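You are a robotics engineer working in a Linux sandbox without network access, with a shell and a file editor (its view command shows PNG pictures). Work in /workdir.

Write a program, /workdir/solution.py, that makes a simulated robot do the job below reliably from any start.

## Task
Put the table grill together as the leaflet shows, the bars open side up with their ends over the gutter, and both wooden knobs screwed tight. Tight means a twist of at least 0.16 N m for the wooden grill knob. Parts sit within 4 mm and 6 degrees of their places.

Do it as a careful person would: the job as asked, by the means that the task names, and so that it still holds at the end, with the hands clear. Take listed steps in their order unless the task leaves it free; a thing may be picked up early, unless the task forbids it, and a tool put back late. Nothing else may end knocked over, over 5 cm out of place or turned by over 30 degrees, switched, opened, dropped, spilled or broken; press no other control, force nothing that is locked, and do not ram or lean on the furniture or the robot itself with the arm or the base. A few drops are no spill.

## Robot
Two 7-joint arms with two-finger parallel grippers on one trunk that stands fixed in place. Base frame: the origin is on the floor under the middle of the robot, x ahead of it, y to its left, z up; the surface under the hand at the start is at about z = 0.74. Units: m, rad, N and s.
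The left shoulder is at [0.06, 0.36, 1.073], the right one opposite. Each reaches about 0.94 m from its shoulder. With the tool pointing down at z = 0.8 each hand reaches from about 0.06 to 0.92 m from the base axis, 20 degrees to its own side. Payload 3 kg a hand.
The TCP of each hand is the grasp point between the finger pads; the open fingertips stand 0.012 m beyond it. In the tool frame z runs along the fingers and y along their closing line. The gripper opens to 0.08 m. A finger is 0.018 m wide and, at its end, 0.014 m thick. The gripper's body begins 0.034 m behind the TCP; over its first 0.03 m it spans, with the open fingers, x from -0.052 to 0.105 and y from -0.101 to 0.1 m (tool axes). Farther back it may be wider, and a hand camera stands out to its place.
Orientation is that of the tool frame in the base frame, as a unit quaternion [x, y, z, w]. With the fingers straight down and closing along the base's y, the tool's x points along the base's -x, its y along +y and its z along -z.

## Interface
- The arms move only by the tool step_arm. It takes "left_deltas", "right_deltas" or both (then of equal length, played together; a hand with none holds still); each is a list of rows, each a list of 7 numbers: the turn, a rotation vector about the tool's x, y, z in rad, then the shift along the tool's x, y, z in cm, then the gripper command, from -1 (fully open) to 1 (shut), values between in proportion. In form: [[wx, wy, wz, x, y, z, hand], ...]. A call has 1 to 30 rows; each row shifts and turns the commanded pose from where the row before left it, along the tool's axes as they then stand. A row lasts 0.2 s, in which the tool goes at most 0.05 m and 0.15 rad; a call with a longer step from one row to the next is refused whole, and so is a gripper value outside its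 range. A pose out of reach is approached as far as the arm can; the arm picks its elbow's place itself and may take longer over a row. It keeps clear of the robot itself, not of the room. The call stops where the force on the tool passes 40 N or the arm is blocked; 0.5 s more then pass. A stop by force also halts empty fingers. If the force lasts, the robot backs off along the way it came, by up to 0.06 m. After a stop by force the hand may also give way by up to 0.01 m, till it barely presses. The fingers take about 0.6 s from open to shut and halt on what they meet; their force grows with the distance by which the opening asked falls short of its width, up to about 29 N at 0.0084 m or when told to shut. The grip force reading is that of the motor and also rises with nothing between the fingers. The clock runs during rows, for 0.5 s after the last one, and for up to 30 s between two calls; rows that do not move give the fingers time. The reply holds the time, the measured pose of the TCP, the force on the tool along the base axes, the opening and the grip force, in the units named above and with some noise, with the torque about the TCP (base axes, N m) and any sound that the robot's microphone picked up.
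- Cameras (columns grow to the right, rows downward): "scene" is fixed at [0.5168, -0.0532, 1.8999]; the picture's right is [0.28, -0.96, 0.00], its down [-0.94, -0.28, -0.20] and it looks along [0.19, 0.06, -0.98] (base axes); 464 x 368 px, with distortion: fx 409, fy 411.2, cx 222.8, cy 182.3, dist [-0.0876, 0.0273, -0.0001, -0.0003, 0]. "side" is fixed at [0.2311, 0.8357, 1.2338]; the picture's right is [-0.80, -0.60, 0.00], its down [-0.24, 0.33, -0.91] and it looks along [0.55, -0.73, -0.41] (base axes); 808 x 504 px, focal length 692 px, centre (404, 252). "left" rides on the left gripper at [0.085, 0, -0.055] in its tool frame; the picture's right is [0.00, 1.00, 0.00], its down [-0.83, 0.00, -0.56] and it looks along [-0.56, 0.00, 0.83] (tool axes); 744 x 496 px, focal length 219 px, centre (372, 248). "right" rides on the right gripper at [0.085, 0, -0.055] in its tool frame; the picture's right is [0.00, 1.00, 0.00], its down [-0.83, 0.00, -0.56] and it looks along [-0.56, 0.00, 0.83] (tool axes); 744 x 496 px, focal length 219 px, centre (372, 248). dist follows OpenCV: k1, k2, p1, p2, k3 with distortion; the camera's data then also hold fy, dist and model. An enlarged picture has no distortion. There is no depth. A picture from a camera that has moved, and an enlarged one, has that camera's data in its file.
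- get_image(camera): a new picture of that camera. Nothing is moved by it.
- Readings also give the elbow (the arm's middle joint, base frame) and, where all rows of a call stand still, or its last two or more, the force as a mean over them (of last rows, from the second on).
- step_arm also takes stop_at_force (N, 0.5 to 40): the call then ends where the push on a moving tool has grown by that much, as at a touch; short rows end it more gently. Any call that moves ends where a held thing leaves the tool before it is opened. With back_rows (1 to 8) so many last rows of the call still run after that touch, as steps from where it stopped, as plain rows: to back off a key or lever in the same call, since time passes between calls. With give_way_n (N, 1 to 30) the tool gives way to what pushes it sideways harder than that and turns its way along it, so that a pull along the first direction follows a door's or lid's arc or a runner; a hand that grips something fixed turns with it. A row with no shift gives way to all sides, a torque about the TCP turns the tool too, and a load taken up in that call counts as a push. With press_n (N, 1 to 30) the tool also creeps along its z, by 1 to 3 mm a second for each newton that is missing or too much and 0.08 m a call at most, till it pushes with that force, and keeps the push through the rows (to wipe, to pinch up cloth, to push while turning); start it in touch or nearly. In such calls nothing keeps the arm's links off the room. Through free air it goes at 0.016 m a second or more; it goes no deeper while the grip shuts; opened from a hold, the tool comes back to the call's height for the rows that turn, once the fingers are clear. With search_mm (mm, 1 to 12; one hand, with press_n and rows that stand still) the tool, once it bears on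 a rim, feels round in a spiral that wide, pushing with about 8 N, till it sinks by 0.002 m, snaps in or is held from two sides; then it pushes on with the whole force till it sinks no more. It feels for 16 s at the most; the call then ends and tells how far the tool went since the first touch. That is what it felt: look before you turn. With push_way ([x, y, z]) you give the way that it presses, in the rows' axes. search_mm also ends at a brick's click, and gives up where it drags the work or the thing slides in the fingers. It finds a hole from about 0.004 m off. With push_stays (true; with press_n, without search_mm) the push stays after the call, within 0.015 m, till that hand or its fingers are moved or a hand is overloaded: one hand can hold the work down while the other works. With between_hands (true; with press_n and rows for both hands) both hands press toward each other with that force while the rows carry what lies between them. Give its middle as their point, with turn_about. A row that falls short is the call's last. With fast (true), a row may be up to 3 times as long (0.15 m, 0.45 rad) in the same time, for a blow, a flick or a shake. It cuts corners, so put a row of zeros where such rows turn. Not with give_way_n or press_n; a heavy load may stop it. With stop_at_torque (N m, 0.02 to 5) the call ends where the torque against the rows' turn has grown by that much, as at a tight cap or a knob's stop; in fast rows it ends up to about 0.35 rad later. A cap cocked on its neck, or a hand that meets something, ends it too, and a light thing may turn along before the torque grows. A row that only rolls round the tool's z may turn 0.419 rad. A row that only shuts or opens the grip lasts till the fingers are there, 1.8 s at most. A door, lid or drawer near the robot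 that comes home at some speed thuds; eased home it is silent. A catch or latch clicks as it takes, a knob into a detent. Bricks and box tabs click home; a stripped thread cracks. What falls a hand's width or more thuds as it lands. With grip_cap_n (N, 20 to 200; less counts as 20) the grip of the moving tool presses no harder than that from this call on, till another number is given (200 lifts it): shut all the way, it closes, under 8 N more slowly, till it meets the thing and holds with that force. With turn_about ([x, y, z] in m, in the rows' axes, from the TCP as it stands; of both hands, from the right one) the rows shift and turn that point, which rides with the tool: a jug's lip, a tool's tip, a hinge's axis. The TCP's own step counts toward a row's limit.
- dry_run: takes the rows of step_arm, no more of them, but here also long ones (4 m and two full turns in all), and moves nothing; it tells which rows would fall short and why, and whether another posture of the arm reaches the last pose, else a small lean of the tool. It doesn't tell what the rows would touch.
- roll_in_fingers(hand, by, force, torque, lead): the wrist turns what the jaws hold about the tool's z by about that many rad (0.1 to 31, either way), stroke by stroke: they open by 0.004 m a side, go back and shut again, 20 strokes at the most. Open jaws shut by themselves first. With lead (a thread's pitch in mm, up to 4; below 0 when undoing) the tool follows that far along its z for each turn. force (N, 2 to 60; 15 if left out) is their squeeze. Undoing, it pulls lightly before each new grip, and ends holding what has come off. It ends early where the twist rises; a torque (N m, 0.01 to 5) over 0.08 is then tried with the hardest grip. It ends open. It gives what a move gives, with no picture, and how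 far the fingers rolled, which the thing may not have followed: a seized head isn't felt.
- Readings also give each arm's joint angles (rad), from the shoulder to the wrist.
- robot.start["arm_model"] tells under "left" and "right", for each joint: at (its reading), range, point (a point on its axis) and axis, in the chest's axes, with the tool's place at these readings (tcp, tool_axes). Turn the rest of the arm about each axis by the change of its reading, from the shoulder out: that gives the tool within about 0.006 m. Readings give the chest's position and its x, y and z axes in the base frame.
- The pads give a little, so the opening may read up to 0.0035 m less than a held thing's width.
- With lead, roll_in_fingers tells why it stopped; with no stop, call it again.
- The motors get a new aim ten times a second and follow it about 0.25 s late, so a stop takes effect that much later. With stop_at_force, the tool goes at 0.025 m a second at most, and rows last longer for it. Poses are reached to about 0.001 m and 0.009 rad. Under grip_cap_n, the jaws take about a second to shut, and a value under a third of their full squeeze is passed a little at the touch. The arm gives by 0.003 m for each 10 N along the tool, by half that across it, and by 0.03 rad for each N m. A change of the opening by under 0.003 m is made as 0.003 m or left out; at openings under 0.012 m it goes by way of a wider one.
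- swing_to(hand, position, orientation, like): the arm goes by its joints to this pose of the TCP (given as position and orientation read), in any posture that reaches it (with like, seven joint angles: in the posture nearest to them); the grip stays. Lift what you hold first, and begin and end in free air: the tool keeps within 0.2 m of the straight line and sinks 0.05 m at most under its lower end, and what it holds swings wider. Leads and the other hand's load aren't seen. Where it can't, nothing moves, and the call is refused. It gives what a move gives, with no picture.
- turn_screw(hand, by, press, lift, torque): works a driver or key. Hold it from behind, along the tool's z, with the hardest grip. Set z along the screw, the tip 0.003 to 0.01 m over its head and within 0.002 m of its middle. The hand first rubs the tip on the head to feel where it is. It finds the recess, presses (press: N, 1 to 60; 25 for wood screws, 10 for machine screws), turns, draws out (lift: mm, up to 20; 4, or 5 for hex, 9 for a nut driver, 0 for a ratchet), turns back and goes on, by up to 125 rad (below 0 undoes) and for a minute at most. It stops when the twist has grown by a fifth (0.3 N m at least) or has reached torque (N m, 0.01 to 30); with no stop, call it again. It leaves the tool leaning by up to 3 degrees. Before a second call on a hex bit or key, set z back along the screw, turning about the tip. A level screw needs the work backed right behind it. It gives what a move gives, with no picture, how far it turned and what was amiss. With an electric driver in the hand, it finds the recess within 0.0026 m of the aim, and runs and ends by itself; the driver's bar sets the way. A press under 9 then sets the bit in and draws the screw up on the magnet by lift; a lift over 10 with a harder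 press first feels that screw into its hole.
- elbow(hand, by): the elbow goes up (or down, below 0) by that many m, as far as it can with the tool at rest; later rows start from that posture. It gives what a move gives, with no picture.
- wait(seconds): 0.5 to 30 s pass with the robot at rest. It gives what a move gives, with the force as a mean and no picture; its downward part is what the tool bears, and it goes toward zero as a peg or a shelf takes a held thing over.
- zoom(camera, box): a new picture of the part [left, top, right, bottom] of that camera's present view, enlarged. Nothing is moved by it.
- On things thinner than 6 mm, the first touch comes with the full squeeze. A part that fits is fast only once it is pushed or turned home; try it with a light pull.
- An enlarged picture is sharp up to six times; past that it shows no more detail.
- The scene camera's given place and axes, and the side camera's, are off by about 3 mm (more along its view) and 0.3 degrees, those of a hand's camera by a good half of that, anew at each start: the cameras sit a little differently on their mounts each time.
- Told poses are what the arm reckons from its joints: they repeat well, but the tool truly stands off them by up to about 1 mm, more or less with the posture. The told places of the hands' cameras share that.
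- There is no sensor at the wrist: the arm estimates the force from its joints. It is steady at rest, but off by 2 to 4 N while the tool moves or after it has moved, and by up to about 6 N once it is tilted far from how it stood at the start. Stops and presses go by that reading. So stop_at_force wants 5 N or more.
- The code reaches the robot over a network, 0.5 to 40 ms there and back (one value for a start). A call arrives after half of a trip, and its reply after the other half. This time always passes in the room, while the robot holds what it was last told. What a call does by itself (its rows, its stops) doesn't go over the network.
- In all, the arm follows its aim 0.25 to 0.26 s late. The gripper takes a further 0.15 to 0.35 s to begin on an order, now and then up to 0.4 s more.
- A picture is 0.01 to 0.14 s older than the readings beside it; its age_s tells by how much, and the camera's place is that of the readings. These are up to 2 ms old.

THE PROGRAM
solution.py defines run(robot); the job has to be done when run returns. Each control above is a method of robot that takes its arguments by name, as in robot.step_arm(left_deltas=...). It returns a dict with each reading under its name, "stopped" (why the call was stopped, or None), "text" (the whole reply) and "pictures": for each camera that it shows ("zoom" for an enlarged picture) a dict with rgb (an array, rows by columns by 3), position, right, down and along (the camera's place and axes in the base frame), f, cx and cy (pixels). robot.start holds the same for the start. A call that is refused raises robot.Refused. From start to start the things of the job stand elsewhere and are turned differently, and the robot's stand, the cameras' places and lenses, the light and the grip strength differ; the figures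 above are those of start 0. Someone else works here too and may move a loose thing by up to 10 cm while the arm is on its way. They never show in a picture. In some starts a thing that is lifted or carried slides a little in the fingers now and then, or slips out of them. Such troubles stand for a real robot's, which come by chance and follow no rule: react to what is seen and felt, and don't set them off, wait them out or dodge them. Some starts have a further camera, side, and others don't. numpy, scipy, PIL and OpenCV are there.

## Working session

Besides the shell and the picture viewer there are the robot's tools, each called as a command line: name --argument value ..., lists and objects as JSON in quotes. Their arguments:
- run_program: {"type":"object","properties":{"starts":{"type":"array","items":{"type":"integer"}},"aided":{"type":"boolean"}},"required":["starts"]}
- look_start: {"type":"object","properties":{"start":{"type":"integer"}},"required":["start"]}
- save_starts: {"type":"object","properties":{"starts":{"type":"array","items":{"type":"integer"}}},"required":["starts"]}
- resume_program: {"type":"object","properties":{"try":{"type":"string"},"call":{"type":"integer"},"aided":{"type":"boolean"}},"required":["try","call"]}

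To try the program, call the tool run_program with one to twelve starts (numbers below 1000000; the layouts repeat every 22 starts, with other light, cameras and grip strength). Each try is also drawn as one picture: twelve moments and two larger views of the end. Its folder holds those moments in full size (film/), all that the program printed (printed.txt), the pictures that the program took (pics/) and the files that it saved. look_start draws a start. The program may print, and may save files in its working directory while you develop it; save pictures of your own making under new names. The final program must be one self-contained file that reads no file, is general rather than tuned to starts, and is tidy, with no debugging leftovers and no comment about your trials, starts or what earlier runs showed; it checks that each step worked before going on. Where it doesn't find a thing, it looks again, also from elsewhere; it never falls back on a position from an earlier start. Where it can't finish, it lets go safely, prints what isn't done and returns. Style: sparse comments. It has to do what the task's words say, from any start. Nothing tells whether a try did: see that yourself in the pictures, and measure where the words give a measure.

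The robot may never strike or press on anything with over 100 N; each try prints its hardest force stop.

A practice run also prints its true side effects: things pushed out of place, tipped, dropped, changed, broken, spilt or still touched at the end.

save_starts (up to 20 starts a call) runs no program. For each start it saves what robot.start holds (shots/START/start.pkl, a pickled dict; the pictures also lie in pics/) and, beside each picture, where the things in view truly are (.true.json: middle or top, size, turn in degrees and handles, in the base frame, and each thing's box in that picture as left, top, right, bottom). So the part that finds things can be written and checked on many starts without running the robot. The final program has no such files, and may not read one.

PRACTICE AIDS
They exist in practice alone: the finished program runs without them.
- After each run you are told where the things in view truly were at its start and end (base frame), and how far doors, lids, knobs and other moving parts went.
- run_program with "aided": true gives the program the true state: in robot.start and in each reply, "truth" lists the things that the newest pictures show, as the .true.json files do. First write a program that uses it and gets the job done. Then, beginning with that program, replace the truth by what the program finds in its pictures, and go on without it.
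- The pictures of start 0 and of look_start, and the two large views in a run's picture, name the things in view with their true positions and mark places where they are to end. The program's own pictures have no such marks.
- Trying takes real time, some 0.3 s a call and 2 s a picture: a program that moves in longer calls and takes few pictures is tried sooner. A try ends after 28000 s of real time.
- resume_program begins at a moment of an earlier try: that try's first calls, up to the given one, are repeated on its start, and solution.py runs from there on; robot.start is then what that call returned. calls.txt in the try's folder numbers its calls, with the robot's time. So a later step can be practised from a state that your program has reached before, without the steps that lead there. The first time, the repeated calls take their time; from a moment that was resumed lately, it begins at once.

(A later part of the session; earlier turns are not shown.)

```bash
cd /workdir; cat src/60_job.py
```

```text
# ---------------------------------------------------------------- the job

class Job:
    def __init__(self, robot):
        self.rig = Rig(robot)
        self.body = self.room = None
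        self.parts, self.lost, self.failed, self.shunned = [], [], [], []
        self.filled, self.tight = {}, set()
        self.retreats = 0

    @property
    def things(self):
        held = [arm.load for arm in self.rig.arms]
        return [thing for thing in [self.body] + self.parts if thing and thing not in held]

    @property
    def loose(self):
        return [part for part in self.things[1:] if part not in self.filled.values()]

    @property
    def aboard(self):
        """The parts that lie in or on the body, in their places or not."""
        return [part for part in self.things[1:] if bottom(part.solid, part.T) > TABLE + 15
                and (abs(apply(inv(self.body.T), part.place)[:2]) < (192, 123)).all()]

    @property
    def ceiling(self):
        return max([TABLE + 88] + [thing.top for thing in self.things])

    @property
    def undone(self):
        return [slot for step in STEPS for slot in step if slot not in (self.tight if slot.kind is KNOB else self.filled)]

    @property
    def carrier(self):
        return next((arm for arm in self.rig.arms if arm.load), None)

    # Moving about

    def aloft(self, arm, T):
        """That pose, raised till hand and load clear all that stands on the table."""
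        low = bottom(hand_solid(80), T) - 8
        if arm.load:
            low = min(low, bottom(arm.load.solid, T @ arm.in_hand))
        return raised(T, max(0, self.ceiling + 12 - low))

    def travel(self, arm, goal):
        """Goes over everything to the goal: straight where the arm can follow, else by its joints and higher."""
        way = [self.aloft(arm, arm.T), self.aloft(arm, goal), goal]
        if not arm.parked and not self.rig.shortfall(arm, way):
            return self.rig.move({arm: way}, 35 if arm.load else 45)
        self.rise(arm)
        for via in (goal, shift(y=150 * arm.side) @ goal, tool_down((600, 330 * arm.side, TABLE))):
            if self.rig.swing(arm, arm.overhead(via)):
                break
        if 'other arm' in self.rig.shortfall(arm, way[1:]):
            raise Trouble('the other arm is in the way')
        self.rig.move({arm: way[1:]})

    def rise(self, arm):
        if arm.T[2, 3] < SWING_HEIGHT - 20:
            self.rig.play({arm: arm.through([self.aloft(arm, arm.T), arm.overhead(arm.T)])})
        arm.parked = False

    def park(self, arm):
        """Takes the hand to where its camera overlooks the grill; with a load, aside but still over the table."""
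        if arm.load:
            self.travel(arm, self.aloft(arm, pose((700, 400 * arm.side, TABLE), arm.T[:3, :3])))
        elif not arm.parked:
            goal = tool_down((360, 420 * arm.side, TABLE + 280), -45 * arm.side, 30)
            self.rise(arm)
            self.rig.swing(arm, goal)
            self.rig.move({arm: [goal]})
            arm.parked = True

    def withdraw(self):
        """Takes the hands back and up from whatever they were at."""
        rig = self.rig
        rig.play({arm: [arm.T] for arm in rig.arms})
        for arm in rig.arms:
            if arm.load and not arm.holds(arm.grasp):
                self.lost.append(Thing(arm.load.kind, arm.load.origin))
                arm.load = None
            if not arm.load and arm.opening == 0:
                rig.grip({arm: min(80, 2 * round(arm.width / 2) + 8)})
            if not arm.load and not arm.parked:
                rig.play({arm: arm.through([arm.T @ shift(z=-45)], 15)})
        rig.play({arm: arm.through([self.aloft(arm, arm.T)], 15) for arm in rig.arms})

    # Looking

    def survey(self):
        """Finds the body and, with both hands free, all the parts that are not in their places yet."""
        rig = self.rig
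        for arm in sorted(rig.arms, key=lambda arm: -arm.side * arm.T[1, 3]):
            self.park(arm)
        if not self.body:
            for arm in rig.arms:
                rig.calibrate(arm)
        free = [arm for arm in rig.arms if not arm.load]
        scene = rig.mosaic(TABLE_LOW, TABLE_HIGH)
        afar = [rig.look(arm, grid((540, -280), (940, 240), 100, TABLE + 40)) for arm in free]
        views = []
        aside = 12 * (self.body is not None) * RANDOM.uniform(-2, 2)
        for x, y, z, pitch, near in ((750, 330, 280, -12, 80), (700, 165, 260, -8, -120)):
            for arm in free:
                arm.opening = 80
                self.travel(arm, tool_down((x - abs(aside), y * arm.side + aside, TABLE + z), 0, pitch))
                views.append(rig.look(arm, grid((540, near), (980, 600), 20, TABLE) * (1, arm.side, 1)))
        if self.body:
            self.fit_body([scene] + afar + views)
        if not self.body or self.body.match < BODY.merit:
            body = find_body(scene, afar + views, self.body, self.aboard)
            if body.match > max(BODY.merit - .05, self.body.match if self.body else 0):
                self.body = self.body or body
                self.shift_body(body.T)
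            elif not self.body or self.body.match < BODY.merit - .1:
                raise Trouble('the body is not in sight')
        DEV.log('survey', DEV.say(self.body))  # DEV
        if self.carrier:
            return
        for view in [scene] + views[-2:]:
            balance_white(view, self.things)
        self.review([scene] + afar + views[-2:])
        known, earlier = [self.body, *self.filled.values()], self.loose + self.lost
        search = Search([scene] + views, known, self.peer)
        self.parts = search.run(earlier)[1:]
        self.lost = list(filter(search.open_to, earlier))[-3:]
        self.room = Room(scene, self.things, self.room)
        DEV.log('  parts', [sum(p.kind is k for p in self.parts) for k in PARTS], *['\n      ' + DEV.say(p) for p in self.parts if p not in known and DEV.off(p)])  # DEV
        DEV.show('survey', [scene] + views, self.things)  # DEV

    def peer(self, thing):
        return [self.rig.look(arm, apply(thing.T, thing.solid.corners), 12) for arm in self.rig.arms]

    def review(self, views):
        """Strikes off the places that their parts have left."""
        covered = any(slot.kind is BAR for slot in self.filled)
        for slot, part in list(self.filled.items()):
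            if covered and part.kind in (BRICK, BEARER):
                continue
            others = [thing for thing in self.things if thing is not part]
            there, anywhere = Thing(part.kind, part.T), Thing(part.kind, part.T)
            fit({there: resting(.7, .4, .5, .4)}, [copy.copy(view) for view in views], others)
            settle(anywhere, [copy.copy(view) for view in views], others, resting(1.5, 1, 1.5, 1.5), (3,))
            if part.kind in STEEL and anywhere.match < part.kind.merit - .08:
                lengthwise = spread((12, 1, 1), (1.5, 1, .7), part.T[:3, :3])
                settle(anywhere, [copy.copy(view) for view in views], others, lengthwise, (1.5, 3))
            DEV.log('  review', DEV.say(anywhere), slot.miss(anywhere, self.body), there.match)  # DEV
            best = anywhere if anywhere.match > there.match + .08 else there
            if best.match < part.kind.merit - .3 or not slot.holds(best, self.body):
                print(f'a {part.kind.name} has left its place')
                DEV.log('!!!!!!!! TROUBLE review', DEV.say(best))  # DEV
                part.T = best.T
                del self.filled[slot]
                self.tight.discard(slot)

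    def shift_body(self, T):
        for thing in self.aboard:
            thing.T = T @ inv(self.body.T) @ thing.T
        self.body.T = T

    def fit_body(self, views):
        body = Thing(BODY, self.body.T)
        settle(body, views, self.parts, resting(1.5, .4, .5, .1), (1.5, 4), BODY.merit)
        self.body.match = body.match
        if body.match > BODY.merit - .1:
            self.shift_body(body.T)
            for view in views:
                view.anchor()

    def sight_body(self, points=OUTLINE):
        """Fits the body anew to all three cameras' views of those points of it, and gives the views."""
        views = [self.rig.look(looker, apply(self.body.T, points), 15) for looker in (None, *self.rig.arms)]
        self.fit_body(views)
        DEV.log('  ', DEV.say(self.body))  # DEV
        if self.body.match < BODY.merit - .1:
            DEV.show('nobody', views, [self.body], self.parts)  # DEV
            raise Trouble('the body is not where it was')
        return views

    def sight_part(self, arm, thing, views):
        """Adds a view from that hand, and fits the thing and its neighbours to all the views."""
        views.append(self.rig.look(arm, apply(thing.T, thing.solid.corners), 30))
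        settle(thing, views, self.things, resting(1.5, 5 if thing.kind is KNOB else 1, 1.5, 1.5), (1.4, 3), .45)
        near = [part for part in self.loose if clearance(thing.solid, thing.T, [part], 40) < 40]
        fit({part: resting(1.5, 3 if part.kind is KNOB else 1, 1.5, 1.5) for part in [thing] + near}, views, self.things)
        fit({thing: spread(0, 0)}, views[-1:], self.things, blurs=[.7])
        DEV.log('  seen', DEV.say(thing))  # DEV
        if thing.match < thing.kind.merit - .2:
            DEV.show('gone', views, [thing], self.things)  # DEV
            raise Trouble(f'the {thing.kind.name} is not where it was')

    def sight_load(self, arm, views):
        """Finds how the load truly lies in the fingers."""
        load, axes = arm.load, arm.T[:3, :3]
        load.T = arm.T @ arm.in_hand
        if arm.grasp.rolls:
            load.T = rolled_right([load], views, self.things, range(-30, 31, 15)).T
        settle(load, views, self.things, spread((2, .5, 1.5), (1.5, 2, .5), axes), (1.5, 3, 6), load.kind.merit - .08)
        DEV.log('  held', DEV.say(load), 'slid', step_between(arm.in_hand, inv(arm.T) @ load.T) * (1, 1, 1, 57, 57, 57))  # DEV
        DEV.show('held', views, [load, self.body], self.things)  # DEV
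        if load.match < load.kind.merit - .2 or not arm.holds(arm.grasp):
            raise Trouble(f'the {load.kind.name} is not in the fingers as it should be')
        arm.in_hand = inv(arm.T) @ load.T

    # Handling

    def bring_body(self):
        """Slides the body with both hands to where all its places are in reach; tells whether it did."""
        rig, body, aboard = self.rig, self.body, self.aboard
        around = [part for part in self.loose if part not in aboard]
        goal = station(rig.arms, body, self.room, around)
        if goal is body.T:
            return False
        way = body_way(body, goal, self.room, around)
        grips = wall_grips(rig.arms, way, self.parts, functools.partial(self.misgiving, body))
        DEV.log('body way', [(*map(int, T[:2, 3]), int(heading(T[:3, 0]))) for T in way], [g.T[:3, 3] for g in grips.values()])  # DEV
        if not grips:
            return False
        # These count only for as long as the body stays where it is.
        self.failed += [(body.place, body.T @ grasp.T) for grasp in grips.values()]
        self.park(rig.right)
        for arm, grasp in grips.items():
            arm.opening = grasp.wide
            self.travel(arm, raised(body.T @ grasp.T, 60))
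        self.sight_body()
        rig.move({arm: [raised(body.T @ grasp.T, 22)] for arm, grasp in grips.items()}, within=1.2)
        for arm, grasp in grips.items():
            if rig.feel(arm, body.T @ grasp.T, 7, 3) > 4:
                raise Trouble('a finger met the body')
        rig.grip({arm: 0 for arm in rig.arms})
        if not all(arm.holds(grasp) for arm, grasp in grips.items()):
            raise Trouble('the body is not in the fingers')
        poses = sampled([body.T] + way[1:], 6, 1.5)
        held = {arm: inv(body.T) @ arm.T for arm in rig.arms}
        stopped = rig.play({arm: [T @ held[arm] for T in poses] for arm in rig.arms})
        DEV.log('slid', stopped, [(arm.width, arm.squeeze, arm.force, gap(arm.T, goal @ held[arm])) for arm in rig.arms])  # DEV
        self.shift_body(min(poses, key=lambda T: sum(gap(arm.T, T @ held[arm])[0] for arm in rig.arms)))
        rig.grip({arm: grasp.wide for arm, grasp in grips.items()})
        rig.move({arm: [raised(arm.T, 60)] for arm in rig.arms})
        self.sight_body()
        if stopped:
            raise Trouble('the body did not follow')
        return True

    def reach_round(self, arm, thing, grasp):
        """Brings the open fingers down round the thing, as the hand's camera shows it."""
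        rig, views = self.rig, []

        def aim():
            for slack in (0, 1.5):
                _, T, opening = take_cost(arm, thing, grasp, self.things, self.room, slack)
                if T is not None:
                    arm.opening = opening
                    return T
            raise Trouble(f'there is no room to take the {thing.kind.name} so')

        self.failed.append((thing.place, thing.T @ grasp.T))
        self.park(rig.other(arm))
        self.travel(arm, raised(aim(), 110))
        self.sight_part(arm, thing, views)
        rig.move({arm: [raised(aim(), 42)]})
        self.sight_part(arm, thing, views)
        DEV.show('pick', views, [thing], self.things)  # DEV
        T = aim()
        between_jaws = unit(UP - T[2, 1] * T[:3, 1])
        rig.move({arm: [shift(*between_jaws * (32 if thing.kind is KNOB else 22)) @ T]}, within=1)
        short = rig.feel(arm, T, 7, 2.5)
        if short >= 3:
            short = rig.feel(arm, T, 7, 1.5)
        DEV.log('  down', short, step_between(T, arm.T)[:3], arm.force, arm.width)  # DEV
        if short < 3:
            rig.grip({arm: 0})
            DEV.log('  shut', arm.width, arm.squeeze, arm.force)  # DEV
        if short >= 3 or not arm.holds(grasp):
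            raise Trouble(f'the fingers did not get round the {thing.kind.name}')
        self.failed.pop()

    def pick(self, arm, thing, twin, grasp):
        thing.T = thing.T @ twin
        self.reach_round(arm, thing, grasp)
        thing.origin = thing.T
        arm.take(thing, grasp)
        self.rig.move({arm: [raised(arm.T, 30)]}, 15)
        DEV.drop(self, arm)  # DEV

    def release(self, arm):
        arm.load = None
        self.rig.grip({arm: max(arm.grasp.release, arm.width + 3.5)})
        self.rig.move({arm: [raised(arm.T, 60)]}, 20)

    def shove(self, arm, start, move):
        """Slides a part along the table under the shut fingertips."""
        rig, arm.opening = self.rig, 2
        self.park(rig.other(arm))
        self.travel(arm, raised(start, 25))
        if 3 < rig.feel(arm, raised(start, -9), 6, 1.5) < 15:
            pressed = raised(arm.T, -3)
            rig.play({arm: arm.through([pressed, shift(*move) @ pressed], 5)}, stop_at_force=25)
            DEV.log('  shoved', move, arm.force)  # DEV
        rig.move({arm: [raised(arm.T, 40)]}, 15)

    def secure_knobs(self):
        """Moves lying knobs back from the edge of their board, off which they would roll at the first jolt."""
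        while self.retreats < 4:
            brinks = [(self.room.brink(part), part) for part in self.loose if part.kind is KNOB]
            brink, knob = min(brinks + [(np.inf, None)], key=first)
            retreat = brink < 2 and Route(self, STEPS[-1][0]).best_retreat(knob)
            DEV.log('brinks', [b for b, _ in brinks], retreat and (knob.place, retreat[0].name, retreat[2].T[:3, 3], retreat[3]))  # DEV
            if not retreat:
                return
            self.retreats += 1
            arm, twin, grasp, move = retreat
            knob.T = knob.T @ twin
            self.reach_round(arm, knob, grasp)
            goal = shift(*move) @ arm.T
            self.rig.move({arm: [raised(arm.T, 5), raised(goal, 5)]}, 10)
            self.rig.feel(arm, raised(goal, -.5), 5, 1)
            knob.T = shift(*move) @ knob.T
            self.rig.grip({arm: grasp.wide})
            self.rig.move({arm: [raised(arm.T, 60)]}, 15)
            self.survey()

    def put_down(self, arm):
        """Sets the load down where it was taken, or else on a free part of the table."""
        T = resting_place(arm, self.things, self.room, self.shunned)
        self.shunned.append(T[:3, 3])
        self.park(self.rig.other(arm))
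        self.travel(arm, raised(T, 30 if self.room.admits(T) else 170))
        self.rig.feel(arm, raised(T, 20), 8, 5)
        if self.rig.feel(arm, raised(T, -12), 5, 1.5) > 30:
            raise Trouble(f'something is in the way of putting the {arm.load.kind.name} down')
        DEV.log('  put down', T[:3, 3], arm.T[:3, 3])  # DEV
        self.release(arm)
        self.shunned.pop()

    def pass_on(self, giver, twin, grasp):
        rig, taker, thing = self.rig, self.rig.other(giver), giver.load
        held, taken = inv(giver.in_hand), twin @ grasp.T
        M = meeting({giver: held, taker: taken}, self.ceiling, self.body)[1]
        if M is None:
            raise Trouble('the hands cannot meet')
        DEV.log('meeting', M[:3, 3], [(a.name, (M @ T)[:3, 2], (M @ T)[:3, 0], a.posture(M @ T)) for a, T in ((giver, held), (taker, taken))])  # DEV
        taker.opening = grasp.wide
        self.park(taker)
        self.travel(giver, M @ held)
        self.travel(taker, M @ taken @ shift(z=-90))
        self.sight_load(giver, [rig.look(arm, apply(thing.T, thing.solid.corners), 25) for arm in (taker, giver)])
        T = thing.T @ taken
        rig.move({taker: [T @ shift(z=-35)]}, within=1)
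        short = rig.feel(taker, T, 7, 4)
        if short < 3:
            rig.grip({taker: 0})
        DEV.log('  in', short, step_between(T, taker.T)[:3], taker.force, giver.force, taker.width)  # DEV
        if short >= 3 or not taker.holds(grasp):
            raise Trouble('the hands did not meet')
        giver.load, thing.T = None, thing.T @ twin
        taker.take(thing, grasp)
        rig.grip({giver: giver.grasp.wide})
        rig.move({giver: [giver.T @ shift(z=-90)]}, 20)
        self.park(giver)

    def line_up(self, arm, slot):
        """Brings the load over its place as the cameras show both; gives the tool's pose for letting go."""
        rig = self.rig

        def aim(near=None):
            T = give_cost(arm, slot, self.body, arm.true_grasp, self.things, near)[1]
            if T is None:
                raise Trouble(f'the {slot.kind.name} cannot be put in as it is held')
            return T

        self.park(rig.other(arm))
        DEV.drop_late(self, arm, raised(aim(), 34))  # DEV
        self.travel(arm, raised(aim(), 34))
        for _ in range(4):
            self.sight_load(arm, self.sight_body(slot.surroundings))
            T = aim(arm.T)
            far, angle = gap(arm.T, raised(T, 34))
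            rig.move({arm: [raised(T, 34)]}, within=.9)
            if far < 5 and angle < 3:
                return T
        raise Trouble(f'the {slot.kind.name} does not stay put in the fingers')

    def lower(self, arm, T, slot):
        """Lets the load down to T, hopping it round about till it is felt and seen to be in."""
        rig, axes = self.rig, self.body.T[:3, :2]
        for offset in slot.hops:
            goal = shift(*axes @ offset) @ T
            if any(offset):
                up = raised(arm.T, 2.5)
                rig.play({arm: [up, pose((*goal[:2, 3], up[2, 3]), goal[:3, :3])]})
            short = rig.feel(arm, goal, 6, 1.5)
            DEV.log('  lowered', offset, short, step_between(goal, arm.T)[:3], arm.force)  # DEV
            if short < slot.slack:
                self.sight_load(arm, self.sight_body(slot.surroundings))
                DEV.log('  before', slot.offside(arm.load, self.body))  # DEV
                if slot.offside(arm.load, self.body) < 3:
                    return True
                if short < 2:
                    break
        rig.move({arm: [raised(T, 34)]}, 15)

    def put_in(self, arm, slot):
        load = arm.load
        if not any(self.lower(arm, self.line_up(arm, slot), slot) for _ in range(3)):
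            raise Trouble(f'the {slot.kind.name} does not go in')
        self.release(arm)
        load.T = self.body.T @ slot.nearest(load, self.body)
        load.T = raised(load.T, 8 * (slot.kind is KNOB))
        views = self.sight_body(slot.surroundings)
        settle(load, views, self.things, resting(1.5, 1, 1.5, 1.5), (1.5, 4), load.kind.merit - .08)
        DEV.log('  left', DEV.say(load), 'miss', slot.miss(load, self.body), (inv(self.body.T @ slot.T) @ load.T)[:3, 3])  # DEV
        DEV.show('left', views, [load, self.body], self.things)  # DEV
        if load.match < load.kind.merit - .22 or not slot.holds(load, self.body):
            raise Trouble(f'the {slot.kind.name} has not settled in its place')
        self.filled[slot] = load

    def tighten(self, slot):
        """Takes the knob on its stud from above and rolls it down till it is tight."""
        rig, knob = self.rig, self.filled.pop(slot)
        upright = raised(self.body.T @ slot.T, knob.place[2] - (self.body.T @ slot.T)[2, 3])
        _, arm, knob.T = min(((arm.strain(upright @ twin @ AXIAL.T) - 2 * (not arm.parked), arm, upright @ twin)
                              for arm in rig.arms for twin in KNOB.twins), key=first)
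        self.reach_round(arm, knob, AXIAL)
        rig.play({arm: [pose((*upright[:2, 3], arm.T[2, 3]), tool_down((0, 0, 0), heading(-arm.T[:3, 0]))[:3, :3])] * 2})
        # The knob slips in the fingers at a twist that goes with their strength.
        twist = float(np.clip(.0105 * arm.squeeze, 1.25 * TIGHT, 1.75 * TIGHT))
        for _ in range(5):
            reply = rig.call('roll_in_fingers', hand=arm.name, by=31, force=15, torque=twist, lead=PITCH)
            DEV.log('  rolled', step_between(upright @ AXIAL.T, arm.T)[:3], arm.force, arm.width)  # DEV
            if reply['stopped']:
                break
        for torque in DEV.torques: rig.call('roll_in_fingers', hand=arm.name, by=3, force=15, torque=torque, lead=PITCH)  # DEV
        rig.grip({arm: 50})
        rig.move({arm: [raised(arm.T, 60)]}, 20)
        knob.T = self.body.T @ slot.T
        views = self.sight_body(slot.surroundings)
        settle(knob, views, self.things, resting(1, 0, 2, 1.5), (1.5, 3), .4)
        DEV.log('  left', DEV.say(knob), 'miss', slot.miss(knob, self.body), (inv(self.body.T @ slot.T) @ knob.T)[:3, 3])  # DEV
        seated = slot.holds(knob, self.body) and apply(inv(self.body.T @ slot.T), knob.place)[0] < 3
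        if knob.match < KNOB.merit - .2 or not seated or 'torque' not in (reply['stopped'] or ''):
            raise Trouble('the knob has not gone down tight')
        self.filled[slot] = knob
        self.tight.add(slot)

    # The steps

    def misgiving(self, thing, T):
        """How much speaks against taking the thing with the tool in that pose, for having failed there."""
        return sum(3 + 5 * np.exp(-np.hypot(*np.divide(gap(T, tool), (8, 15))) ** 2)
                   for place, tool in self.failed if norm(place - thing.place) < 7)

    def fetch(self, route):
        """Takes up a part for the route's slot; one that is hemmed in is slid into the open first."""
        for shoves in range(3):
            parts = [part for part in self.loose if part.kind is route.kind]
            if not parts:
                raise Trouble(f'no {route.kind.name} is in sight')
            place = apply(self.body.T, route.slot.T[:3, 3])
            parts = sorted(set(parts) & set(self.aboard), key=lambda part: norm(part.place - place))[:1] or parts
            cost, take = route.best_take(parts)
            hemmed = cost > AWKWARD or self.misgiving(take[1], LEVEL) > {BRICK: 1, KNOB: 5}.get(route.kind, np.inf)
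            if not take or hemmed and not shoves:
                shove = route.best_shove(parts, cost)
                if shove:
                    self.shove(*shove)
                    self.survey()
                    continue
            if take:
                DEV.log('plan', cost, take[0].name, take[1].place, take[3].T[:3, 3], take[3].T[:3, 2])  # DEV
                return self.pick(*take)
            if not self.bring_body():
                break
            route.known.clear()
        raise Trouble(f'no {route.kind.name} can be taken')

    def fill(self, slot):
        DEV.log('== fill', slot.kind.name, slot.T[:3, 3])  # DEV
        route = Route(self, slot)
        for part in self.loose:
            if part.kind is slot.kind and slot.holds(part, self.body):
                self.filled[slot] = part
                return
        if not self.carrier:
            self.fetch(route)
        for passes in (2, 1):
            arm = self.carrier
            step = route.onward(arm, arm.grasp, passes)[1] or route.onward(arm, arm.true_grasp, passes)[1]
            if step:
                self.pass_on(arm, *step)
        self.put_in(self.carrier, slot)

    def work(self):
        self.survey()
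        if not self.filled and not self.carrier:
            self.secure_knobs()
            self.bring_body()
        begun = len(self.undone)
        for step in STEPS:
            slots = [slot for slot in step if slot in self.undone]
            if step is STEPS[-1] and len(self.undone) < begun:
                self.survey()
                if self.undone != slots:
                    raise Trouble('the grill is not ready for its knobs')
            for slot in sorted(slots, key=lambda slot: apply(self.body.T, slot.T[:3, 3])[1]):
                if slot not in self.filled:
                    self.fill(slot)
                if slot.kind is KNOB:
                    self.tighten(slot)
        self.survey()
        if self.undone:
            raise Trouble('the grill is not complete')
        self.stand_clear()

    def stand_clear(self):
        if self.carrier:
            self.put_down(self.carrier)
        for arm in sorted(self.rig.arms, key=lambda arm: -arm.side * arm.T[1, 3]):
            self.park(arm)

    def give_up(self):
        for _ in range(3):
            try:
                self.withdraw()
                self.stand_clear()
                break
            except Trouble as trouble:
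                print('Setback:', trouble)
        missing = collections.Counter(slot.kind.name for slot in self.undone)
        print('Not done:', ', '.join(f'{count} x {name}' for name, count in missing.items()) or 'the last check')


def run(robot):
    job, setbacks = Job(robot), collections.Counter()
    while max(setbacks.values(), default=0) < 9:
        try:
            if setbacks:
                job.withdraw()
            if job.carrier and setbacks[len(job.undone)] >= 2:
                job.put_down(job.carrier)
            return job.work()
        except Exception as trouble:
            print('Setback:', trouble)
            DEV.log('!!!!!!!! TROUBLE', trouble)  # DEV
            isinstance(trouble, Trouble) or DEV.log('!!!!!!!! CRASH', __import__('traceback').format_exc())  # DEV
            setbacks[len(job.undone)] += 1
    job.give_up()
```

```bash
cd /workdir; cat src/20_vision.py; cat dev/t_find.py
```

```text
# ---------------------------------------------------------------- pictures and model fitting

def thin_edges(image):
    """Strength (0 to 1) and direction (in eighths of a half turn) of an image's edges."""
    gx, gy = (cv2.Sobel(image, cv2.CV_32F, *order, scale=1 / 8) for order in ((1, 0), (0, 1)))
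    xx, yy, xy = (np.einsum('ijk,ijk->ij', a, b) for a, b in ((gx, gx), (gy, gy), (gx, gy)))
    # What is left of the gradient after blurring is shade, not an edge.
    sx, sy = cv2.GaussianBlur(gx, (0, 0), 3), cv2.GaussianBlur(gy, (0, 0), 3)
    size = np.sqrt(xx + yy)
    sharp = size - .8 * np.sqrt(np.einsum('ijk,ijk->ij', sx, sx) + np.einsum('ijk,ijk->ij', sy, sy))
    angle = np.arctan2(cv2.GaussianBlur(2 * xy, (0, 0), 1), cv2.GaussianBlur(xx - yy, (0, 0), 1)) / 2
    rows, columns = np.indices(size.shape, np.float32)
    du, dv = np.cos(angle), np.sin(angle)
    ridge = ((size >= cv2.remap(size, columns + du, rows + dv, cv2.INTER_LINEAR))
             & (size > cv2.remap(size, columns - du, rows - dv, cv2.INTER_LINEAR)))
    return ridge * edge_strength(sharp, grain(size)), (angle * np.float32(8 / np.pi) + 4) % 8


def grain(gradient):
    sample = gradient[::3, ::3]
    return float(np.percentile(sample[sample > 0], 25)) if sample.any() else 1.


def edge_strength(gradient, noise):
    above = np.maximum(gradient - 1.2 * noise, 0)
    return above / (above + noise + 1.5)


def chroma(rgb):
    logs = np.log(rgb.astype(np.float32) + 4)
    return logs[..., ::2] - logs[..., 1:2]


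def likeness(colours, tint):
    """A tint is the chroma relative to the table's, and how far that may be off."""
    return np.exp(-((colours - np.float32(tint[:2])) ** 2).sum(-1) / np.float32(2 * tint[2] ** 2))


def edge_maps(edges, blur, shrink=1):
    """For eight directions, how much nearer to an edge each pixel is than its surroundings are."""
    strength, direction = edges
    maps = []
    for k in range(8):
        lines = strength * np.clip(1.6 - abs((direction - k + 4) % 8 - 4), 0, 1)
        lines = cv2.resize(lines, None, fx=1 / shrink, fy=1 / shrink, interpolation=cv2.INTER_AREA)
        near = np.minimum(cv2.GaussianBlur(lines, (0, 0), blur / shrink) * (2.5 * blur), 1)
        width = int(10 * blur / shrink) | 1
        maps.append((120 * (near - .7 * cv2.blur(near, (width, width)))).astype(np.int8))
    return np.array(maps)


def direction_bins(tangents):
    return np.round(np.arctan2(tangents[..., 1], tangents[..., 0]) * 8 / np.pi).astype(int) % 8


class Thing:
    def __init__(self, kind, T):
        self.kind, self.solid, self.T = kind, kind.solid, T
        self.match, self.merit, self.origin = 0, 0, T

    @property
    def place(self):
        return self.T[:3, 3]

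    @property
    def top(self):
        return apply(self.T, self.solid.corners)[:, 2].max()

    @property
    def lean(self):
        """By what angle it has tipped from its usual way of lying."""
        upright = max((self.T @ twin)[2, 2] for twin in self.kind.twins)
        return np.degrees(np.arccos(min(1, upright))) * (self.kind is not KNOB)

    def freedom(self, doubt):
        """That doubt about its pose, less what no picture can tell: a knob's roll."""
        axis = np.r_[0, 0, 0, self.T[:3, 0]] * (self.kind is KNOB)
        return doubt - np.outer(axis, axis @ doubt)


class View:
    """An undistorted picture. Its camera T may be corrected by a fit, as far as doubt allows."""

    def __init__(self, rgb, T, focal, centre, doubt, camera, hands):
        self.rgb, self.T, self.focal, self.centre = rgb, T, focal, centre
        self.doubt, self.camera, self.hands = doubt, camera, hands
        image = cv2.GaussianBlur(np.sqrt(rgb.astype(np.float32) + 4) * 16, (0, 0), .8)
        self.image = cv2.transform(image, 1.8 * np.eye(3) - .8 / 3)
        self.size = np.array(rgb.shape[1::-1])
        self.noise = grain(norm(self.image[2:, 1:-1] - self.image[:-2, 1:-1], axis=2) / 2 ** .5)
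        self.maps, self.correction = {}, np.zeros(6)

    @property
    def eye(self):
        return self.T[:3, 3]

    def anchor(self):
        """Keeps the camera near where a fit has put it."""
        self.doubt, self.correction = self.doubt * .3, np.zeros(6)

    def project(self, points):
        local = (points - self.eye) @ self.T[:3, :3]
        return self.centre + self.focal * local[..., :2] / np.maximum(local[..., 2:], 1e-3)

    def depth(self, points):
        return (points - self.eye) @ self.T[:3, 2]

    def shows(self, points, others=()):
        pixels = self.project(points)
        seen = ((pixels > 5) & (pixels < self.size - 6)).all(1)
        blockers = [(solid, T, 1.5) for solid, T in self.hands] + [(o.solid, o.T, -.15) for o in others]
        for solid, T, margin in blockers:
            back = inv(T)
            eye, local = apply(back, self.eye), apply(back, points)
            sight = unit(local - eye)
            near = np.flatnonzero(seen & (norm(np.cross(sight, eye), axis=1) < solid.radius))
            if len(near):
                seen[near] = ~solid.hides(eye, local[near], margin)
        return seen

    def visible(self, thing, others, most=500):
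        solid = thing.solid
        index = solid.outline(apply(inv(thing.T), self.eye), 1 + len(solid.points) // (3 * most))
        return index[self.shows(apply(thing.T, solid.points[index]), [o for o in others if o is not thing])]

    def colours(self, points):
        pixels = np.clip(self.project(points).round().astype(int), 1, self.size - 2)
        return np.mean([self.rgb[pixels[:, 1] + i, pixels[:, 0] + j] for i, j in np.ndindex(2, 2)], axis=0)

    @property
    def edges(self):
        if not self.maps:
            self.maps['edges'] = thin_edges(self.image)
        return self.maps['edges']

    def edge_maps(self, level):
        if level not in self.maps:
            self.maps[level] = edge_maps(self.edges, 1.2 * 2 ** level, 2 ** level)
        return self.maps[level]

    def edges_near(self, points, tangents, reach):
        """Offsets and strengths of the edges that run beside the model's points, and the pixel normals."""
        pixels = self.project(points)
        along = self.project(points + .1 * tangents) - pixels
        length = norm(along, axis=1) * 10
        along = unit(along)
        normal = along[:, ::-1] * (-1, 1)
        offsets = np.arange(-reach - 2, reach + 3)
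        profile = 0
        for slide in np.linspace(-1, 1, 5):
            spots = (pixels + along * np.minimum(3, 1.5 * length[:, None]) * slide)[:, None]
            spots = (spots + offsets[:, None] * normal[:, None]).astype(np.float32)
            profile = profile + cv2.remap(self.image, spots, None, cv2.INTER_LINEAR, borderMode=cv2.BORDER_REPLICATE)
        change = (profile[:, 2:] - profile[:, :-2]) / 10
        slope = norm(change, axis=2)
        shade = norm(cv2.GaussianBlur(change, (13, 1), 3), axis=2)[:, 1:-1]
        before, here, after = slope[:, :-2], slope[:, 1:-1], slope[:, 2:]
        fine = np.clip(.5 * (before - after) / np.minimum(before - 2 * here + after, -1e-6), -.5, .5)
        strength = edge_strength(here - .8 * shade, .6 * self.noise) * ((here > before) & (here >= after))
        return offsets[2:-2] + fine, strength, normal

    def plan_view(self, low, size, step, height, image=None):
        """The picture as it falls on the level plane at that height; rows run along y."""
        axes = self.T[:3, :3].T
        corner = np.r_[low, height] - self.eye
        camera = np.array([[self.focal, 0, self.centre[0]], [0, self.focal, self.centre[1]], [0, 0, 1]])
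        warp = camera @ np.c_[axes[:, :2] * step, axes @ corner]
        return cv2.warpPerspective(self.image if image is None else image, warp, tuple(map(int, size)),
                                   flags=cv2.INTER_LINEAR | cv2.WARP_INVERSE_MAP)


def balance(tangents):
    """Weights under which the few edges across a part count nearly as much as its long ones."""
    lengthwise = abs(tangents[:, 0]) > .95
    share = lengthwise.mean()
    weights = np.where(lengthwise, 1 / (share + .1), 1 / (1.1 - share))
    return weights / weights.sum()


def grope(thing, views, doubt, others=(), tries=1500):
    """Annealed random search for the pose near the thing's present one that lies best on the edges."""
    solid, start, doubt, sights, counts = thing.solid, thing.T, thing.freedom(doubt), [], []
    for view in views:
        index = view.visible(thing, others)
        if len(index) > 8:
            counts.append(len(index))
            weights = np.cumsum(balance(solid.tangents[index]))
            index = index[np.searchsorted(weights, (np.arange(110) + .5) / 110)]
            sights.append((view, solid.points[index] @ start[:3, :3].T, solid.tangents[index] @ start[:3, :3].T))
    if not sights:
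        return
    reach = norm(doubt[:3], axis=0).max() + .3 * solid.radius * norm(doubt[3:], axis=0).max()
    samples, width = RANDOM.normal(size=(tries, 6)) * 1.3, .45
    while True:
        steps = samples @ doubt.T
        turns = Rotation.from_rotvec(steps[:, 3:]).as_matrix().transpose(0, 2, 1)
        score = -(samples ** 2).sum(1) * .35
        for (view, arms, tangents), count in zip(sights, counts):
            points = arms @ turns + (start[:3, 3] + steps[:, :3])[:, None]
            pixels = view.project(points)
            bins = direction_bins(view.project(points + .1 * tangents @ turns) - pixels)
            blur = .6 * width * reach * view.focal / view.depth(start[:3, 3])
            level = int(np.clip(np.round(np.log2(max(blur, 1) / 1.2)), 0, 3))
            maps = view.edge_maps(level)
            cells = np.clip((pixels + .5) / 2 ** level, 0, np.array(maps.shape[:0:-1]) - 1).astype(int)
            score += maps[bins, cells[..., 1], cells[..., 0]].mean(1) * count / sum(counts)
        best = samples[np.argsort(-score)[:40]]
        if width * reach < .4:
            break
        samples = np.r_[best, np.repeat(best, 12, 0) + RANDOM.normal(size=(480, 6)) * width]
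        width *= .65
    thing.T = nudged(start, doubt @ best[0])


def fit(doubts, views, others=(), blurs=(2, 1.5, 1.1, .9, .8, .7)):
    """Pulls the things (keys of doubts) and the cameras onto the edges; sets each thing's match."""
    blocks = list(doubts) + list(views)
    roots = [thing.freedom(doubt) for thing, doubt in doubts.items()] + [view.doubt for view in views]
    state = np.concatenate([np.zeros(6 * len(doubts))] + [view.correction for view in views])
    everything = list({*others, *doubts})
    for count, blur in enumerate(blurs):
        if count in (0, 3):
            seen = [(i, j, blocks[j].visible(thing, everything))
                    for i, thing in enumerate(doubts) for j in range(len(doubts), len(blocks))]
        normal, pull, hits = np.eye(len(state)), -state, [[] for _ in doubts]
        for i, j, index in seen:
            thing, view = blocks[i], blocks[j]
            if len(index) < 6:
                continue
            points, tangents = apply(thing.T, thing.solid.points[index]), thing.solid.tangents[index]
            depth = view.depth(points)
            width = (blur * np.hypot(1, .35 * view.focal / depth))[:, None]
            offsets, strength, across = view.edges_near(points, tangents @ thing.T[:3, :3].T, int(3 * width.mean()) + 4)
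            votes = strength * np.exp(-(offsets / width) ** 2 / 2)
            total = votes.sum(1)
            error = (votes * offsets).sum(1) / np.maximum(total, 1e-9)
            slant = (across * (view.project(points) - view.centre)).sum(1)
            slope = np.c_[across * view.focal, -slant] @ view.T[:3, :3].T / depth[:, None]
            J = np.c_[np.c_[slope, np.cross(points - thing.place, slope)] @ roots[i],
                      -np.c_[slope, np.cross(points - view.eye, slope)] @ roots[j]]
            weight = total / (total + .3) * (blur / width[:, 0] / 1.5) ** 2
            slots = np.r_[6 * i:6 * i + 6, 6 * j:6 * j + 6]
            normal[np.ix_(slots, slots)] += J.T @ (J * weight[:, None])
            pull[slots] += J.T @ (weight * error)
            chance = strength.mean(1) * 2.5 * width[:, 0]
            detail = np.ones_like(depth) if thing.kind is BODY else view.focal / depth
            hits[i].append(np.c_[np.minimum(total, 1) - .5 * np.minimum(chance, 1), abs(tangents[:, 0]) > .95, detail])
        step = 1.25 * np.linalg.solve(normal, pull)
        state += step
        for k, block in enumerate(blocks):
            block.T = nudged(block.T, roots[k] @ step[6 * k:6 * k + 6])
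    for view, correction in zip(views, state.reshape(-1, 6)[len(doubts):]):
        view.correction = correction
    for thing, found in zip(doubts, hits):
        value, lengthwise, detail = np.vstack(found or [(0, 0, 1)]).T
        shares = [(value * detail)[lengthwise == k].sum() / (detail[lengthwise == k].sum() + 2 * detail.mean())
                  for k in (0, 1)]
        thing.match = np.sqrt(np.prod(np.maximum(shares, 0)))


def settle(thing, views, others, doubt, reaches=(1.5,), enough=.55):
    """Fits the thing from where it is thought to be and, if that is poor, from what ever wider searches find."""
    others, best = [other for other in others if other is not thing], None
    for reach in (0, *reaches):
        guess, copies = Thing(thing.kind, thing.T), [copy.copy(view) for view in views]
        if reach:
            grope(guess, copies, doubt * reach, others, tries=int(500 * reach))
        fit({guess: doubt}, copies, others)
        if best is None or guess.match > best[0].match + (.04 if thing.kind is BODY else .015):
            best = guess, copies
        if reach and best[0].match > enough:
            break
    thing.T, thing.match = best[0].T, best[0].match
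    for view, fitted in zip(views, best[1]):
        view.T, view.correction = fitted.T, fitted.correction


def explained(thing, views, others):
    """How much of the pictures' edges the thing accounts for, less what it would by chance."""
    total = 0
    for view in views:
        index = view.visible(thing, others, 2000)
        ends = thing.solid.points[index, None] + thing.solid.tangents[index, None] * [[-1.5], [1.5]]
        drawn = np.zeros(view.size[::-1], np.uint8)
        cv2.polylines(drawn, (16 * view.project(apply(thing.T, ends))).astype(np.int32), False, 1, 2, shift=4)
        total += (view.edges[0][drawn > 0] - .08).sum() * view.depth(thing.place) / view.focal
    return total


def tinted(thing, views, others=()):
    """How well the thing's upper faces have its colour."""
    points = apply(thing.T, thing.solid.top(thing.T, 120)) + (0, 0, .3)
    colours = [chroma(view.colours(points[view.shows(points, {thing, *others})])) - view.camera.white for view in views]
    shares = [likeness(seen, thing.kind.tint) for seen in colours]
    return np.concatenate(shares).sum() / (sum(map(len, shares)) + 1)


def in_line(A, B, length):
    between = inv(A) @ B
    aligned = abs(between[0, 0]) > .98 if length > 50 else between[0, 0] > .9
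    return aligned and between[2, 2] > .9 and abs(between[0, 3]) < length and norm(between[1:3, 3]) < 6


class Plan:
    """A view laid out on a level plane, in which resting things are sought at every place and heading."""

    def __init__(self, view, low, high, height, step, rim=160):
        self.view, self.low, self.high, self.height, self.step = view, np.array(low), np.array(high), height, step
        self.origin = self.low - rim
        size = 2 * np.ceil((self.high + rim - self.origin) / step)
        image = view.plan_view(self.origin - step / 4, size, step / 2, height)
        self.maps = edge_maps(thin_edges(image), 1.5, 2)
        rgb = view.plan_view(self.origin - step / 4, size, step / 2, height, view.rgb)
        self.colours = chroma(cv2.resize(rgb, None, fx=.5, fy=.5, interpolation=cv2.INTER_AREA)) - view.camera.white

    def flatten(self, points):
        eye = self.view.eye
        return (eye + (points - eye) * (self.height - eye[2]) / (points[:, 2:] - eye[2]))[:, :2]

    def scan(self, kind, rest, floor, most, taken=(), tried=(), cell=260):
        """The likeliest poses of that kind lying in that way on a floor of that height."""
        solid, found = kind.solid, []
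        free = np.ones(self.colours.shape[:2], np.uint8)
        for thing in taken:
            corners = box((-143, 143), (-88, 88), (20, 70)) if thing.kind is BODY else thing.solid.corners
            corners = (self.flatten(apply(thing.T, corners)) - self.origin) / self.step
            cv2.fillConvexPoly(free, cv2.convexHull(corners.round().astype(np.int32)), 0)
        counts = np.ceil((self.high - self.low) / cell).astype(int)
        size = np.ceil((self.high - self.low) / counts / self.step).astype(int)
        tinted = (100 * likeness(self.colours, kind.tint) - 50).astype(np.int8)
        windows = sliding_window_view(np.r_[self.maps, tinted[None]] * free.astype(np.int8), size[::-1], (1, 2))
        upright = abs(rest[2, 0]) > .9
        mirrored = any(np.allclose(END_FOR_END[1] @ rest, rest @ twin) for twin in kind.twins)
        yaws = [0] if upright else np.arange(0, 180 if mirrored else 360, min(12, 90 * self.step / solid.radius))
        for corner in self.low + np.array(list(np.ndindex(*counts))) * size * self.step:
            middle = corner + size * self.step / 2
            best, best_yaw = np.zeros(size[::-1], np.int16), np.zeros(size[::-1], np.float32)
            for yaw in yaws:
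                T = shift(*middle, floor) @ turn('z', yaw) @ rest
                index = solid.glance(apply(inv(T), self.view.eye), 64)
                points = apply(T, solid.points[index])
                flat = self.flatten(points)
                bins = direction_bins(self.flatten(points + solid.tangents[index] @ T[:3, :3].T) - flat)
                top = self.flatten(apply(T, solid.top(T, 32)))
                flat, bins = np.r_[flat, top], np.r_[bins, np.full(len(top), 8)]
                cells = np.round((flat - middle + corner - self.origin) / self.step).astype(int)
                cells = np.clip(cells, 0, np.array(windows.shape[2:0:-1]) - 1)
                score = windows[bins, cells[:, 1], cells[:, 0]].sum(0, dtype=np.int16)
                best_yaw[score > best] = yaw
                np.maximum(best, score, out=best)
            near = corner[0] + np.arange(size[0]) * self.step < (TABLE_BACK if kind in STEEL else np.inf)
            rows, columns = np.nonzero((best == cv2.dilate(best, np.ones((5, 5)))) & (best > 0) & near)
            for k in np.argsort(-best[rows, columns])[:8 * (most + len(tried))]:
                row, column = rows[k], columns[k]
                place = corner + np.array([column, row]) * self.step
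                # The template was made for the cell's middle; undo the parallax of being off it.
                rise = (floor + 1.5 * rest[2, 3] - self.height) * (kind is not BODY)
                place = place - (place - middle) * rise / (self.view.eye[2] - self.height)
                found.append((best[row, column] / 64 / 120, shift(*place, floor) @ turn('z', best_yaw[row, column]) @ rest))
        poses = []
        for _, T in sorted(found, key=lambda pair: -pair[0]):
            if len(poses) < most and not any(in_line(T, other, solid.high[0]) for other in (*poses, *tried)):
                poses.append(T)
        return poses


def stitch(views):
    """One view from enlargements that were taken from the same place."""
    focal = min(view.focal for view in views)
    low = np.min([-v.centre * focal / v.focal for v in views], axis=0)
    high = np.max([(v.size - v.centre) * focal / v.focal for v in views], axis=0)
    size = tuple(map(int, high - low))
    total, weight = np.zeros(size[::-1] + (3,), np.float32), np.zeros(size[::-1], np.float32)
    for view in views:
        scale = focal / view.focal
        warp = np.c_[np.eye(2) * scale, -low - view.centre * scale]
        rows, columns = (np.minimum(np.arange(n), np.arange(n)[::-1]).astype(np.float32) for n in view.size[::-1])
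        share = cv2.warpAffine(np.minimum.outer(rows, columns), warp, size)
        total += cv2.warpAffine(view.rgb, warp, size, flags=cv2.INTER_CUBIC) * share[..., None]
        weight += share
    rgb = (total / np.maximum(weight, 1e-3)[..., None] + .5).astype(np.uint8)
    return View(rgb, views[0].T, focal, -low, views[0].doubt, views[0].camera, views[0].hands)
from pk import *
DEV.quiet=True; DEV.log=lambda *a: '-v' in sys.argv and print('   ',*map(DEV.fmt,a))
for f in [a for a in sys.argv[1:] if a[0]!='-']:
    V,T,O=lp(f); t0=time.time()
    known=[T[0]]+[t for t in T[1:] if any(s.kind is t.kind and s.holds(t,T[0]) for step in STEPS for s in step)]
    S=Search(V,known,lambda t:[]); found=S.run(()); tr=DEV.true_things()
    e=lambda t:min(norm(u.place-t.place) for u in tr if u.kind is t.kind)
    print(f[8:],'%.0fs'%(time.time()-t0),'|'.join('%s %s/%d %.2f e%.0f'%(k.name[:3],sum(e(t)<7 for t in found if t.kind is k),k.count,min([t.merit for t in found if t.kind is k and e(t)<7 and t not in known]+[9]),max([e(t) for t in found if t.kind is k]+[0])) for k in PARTS),[DEV.say(t) for t in found if t.lean>14],flush=True)
    if '-g' in sys.argv:
        for u in tr:
            if not any(t.kind is u.kind and norm(t.place-u.place)<7 for t in found) or u.place[2]>775 and not any(norm(k.place-u.place)<7 for k in known):
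                print('  true',u.kind.name,u.place)
                for g in sorted([g for g in S.guesses if g.kind is u.kind and norm(g.place-u.place)<40],key=lambda g:-g.merit)[:6]: print('     ',DEV.say(g),'%.2f'%g.merit)
```

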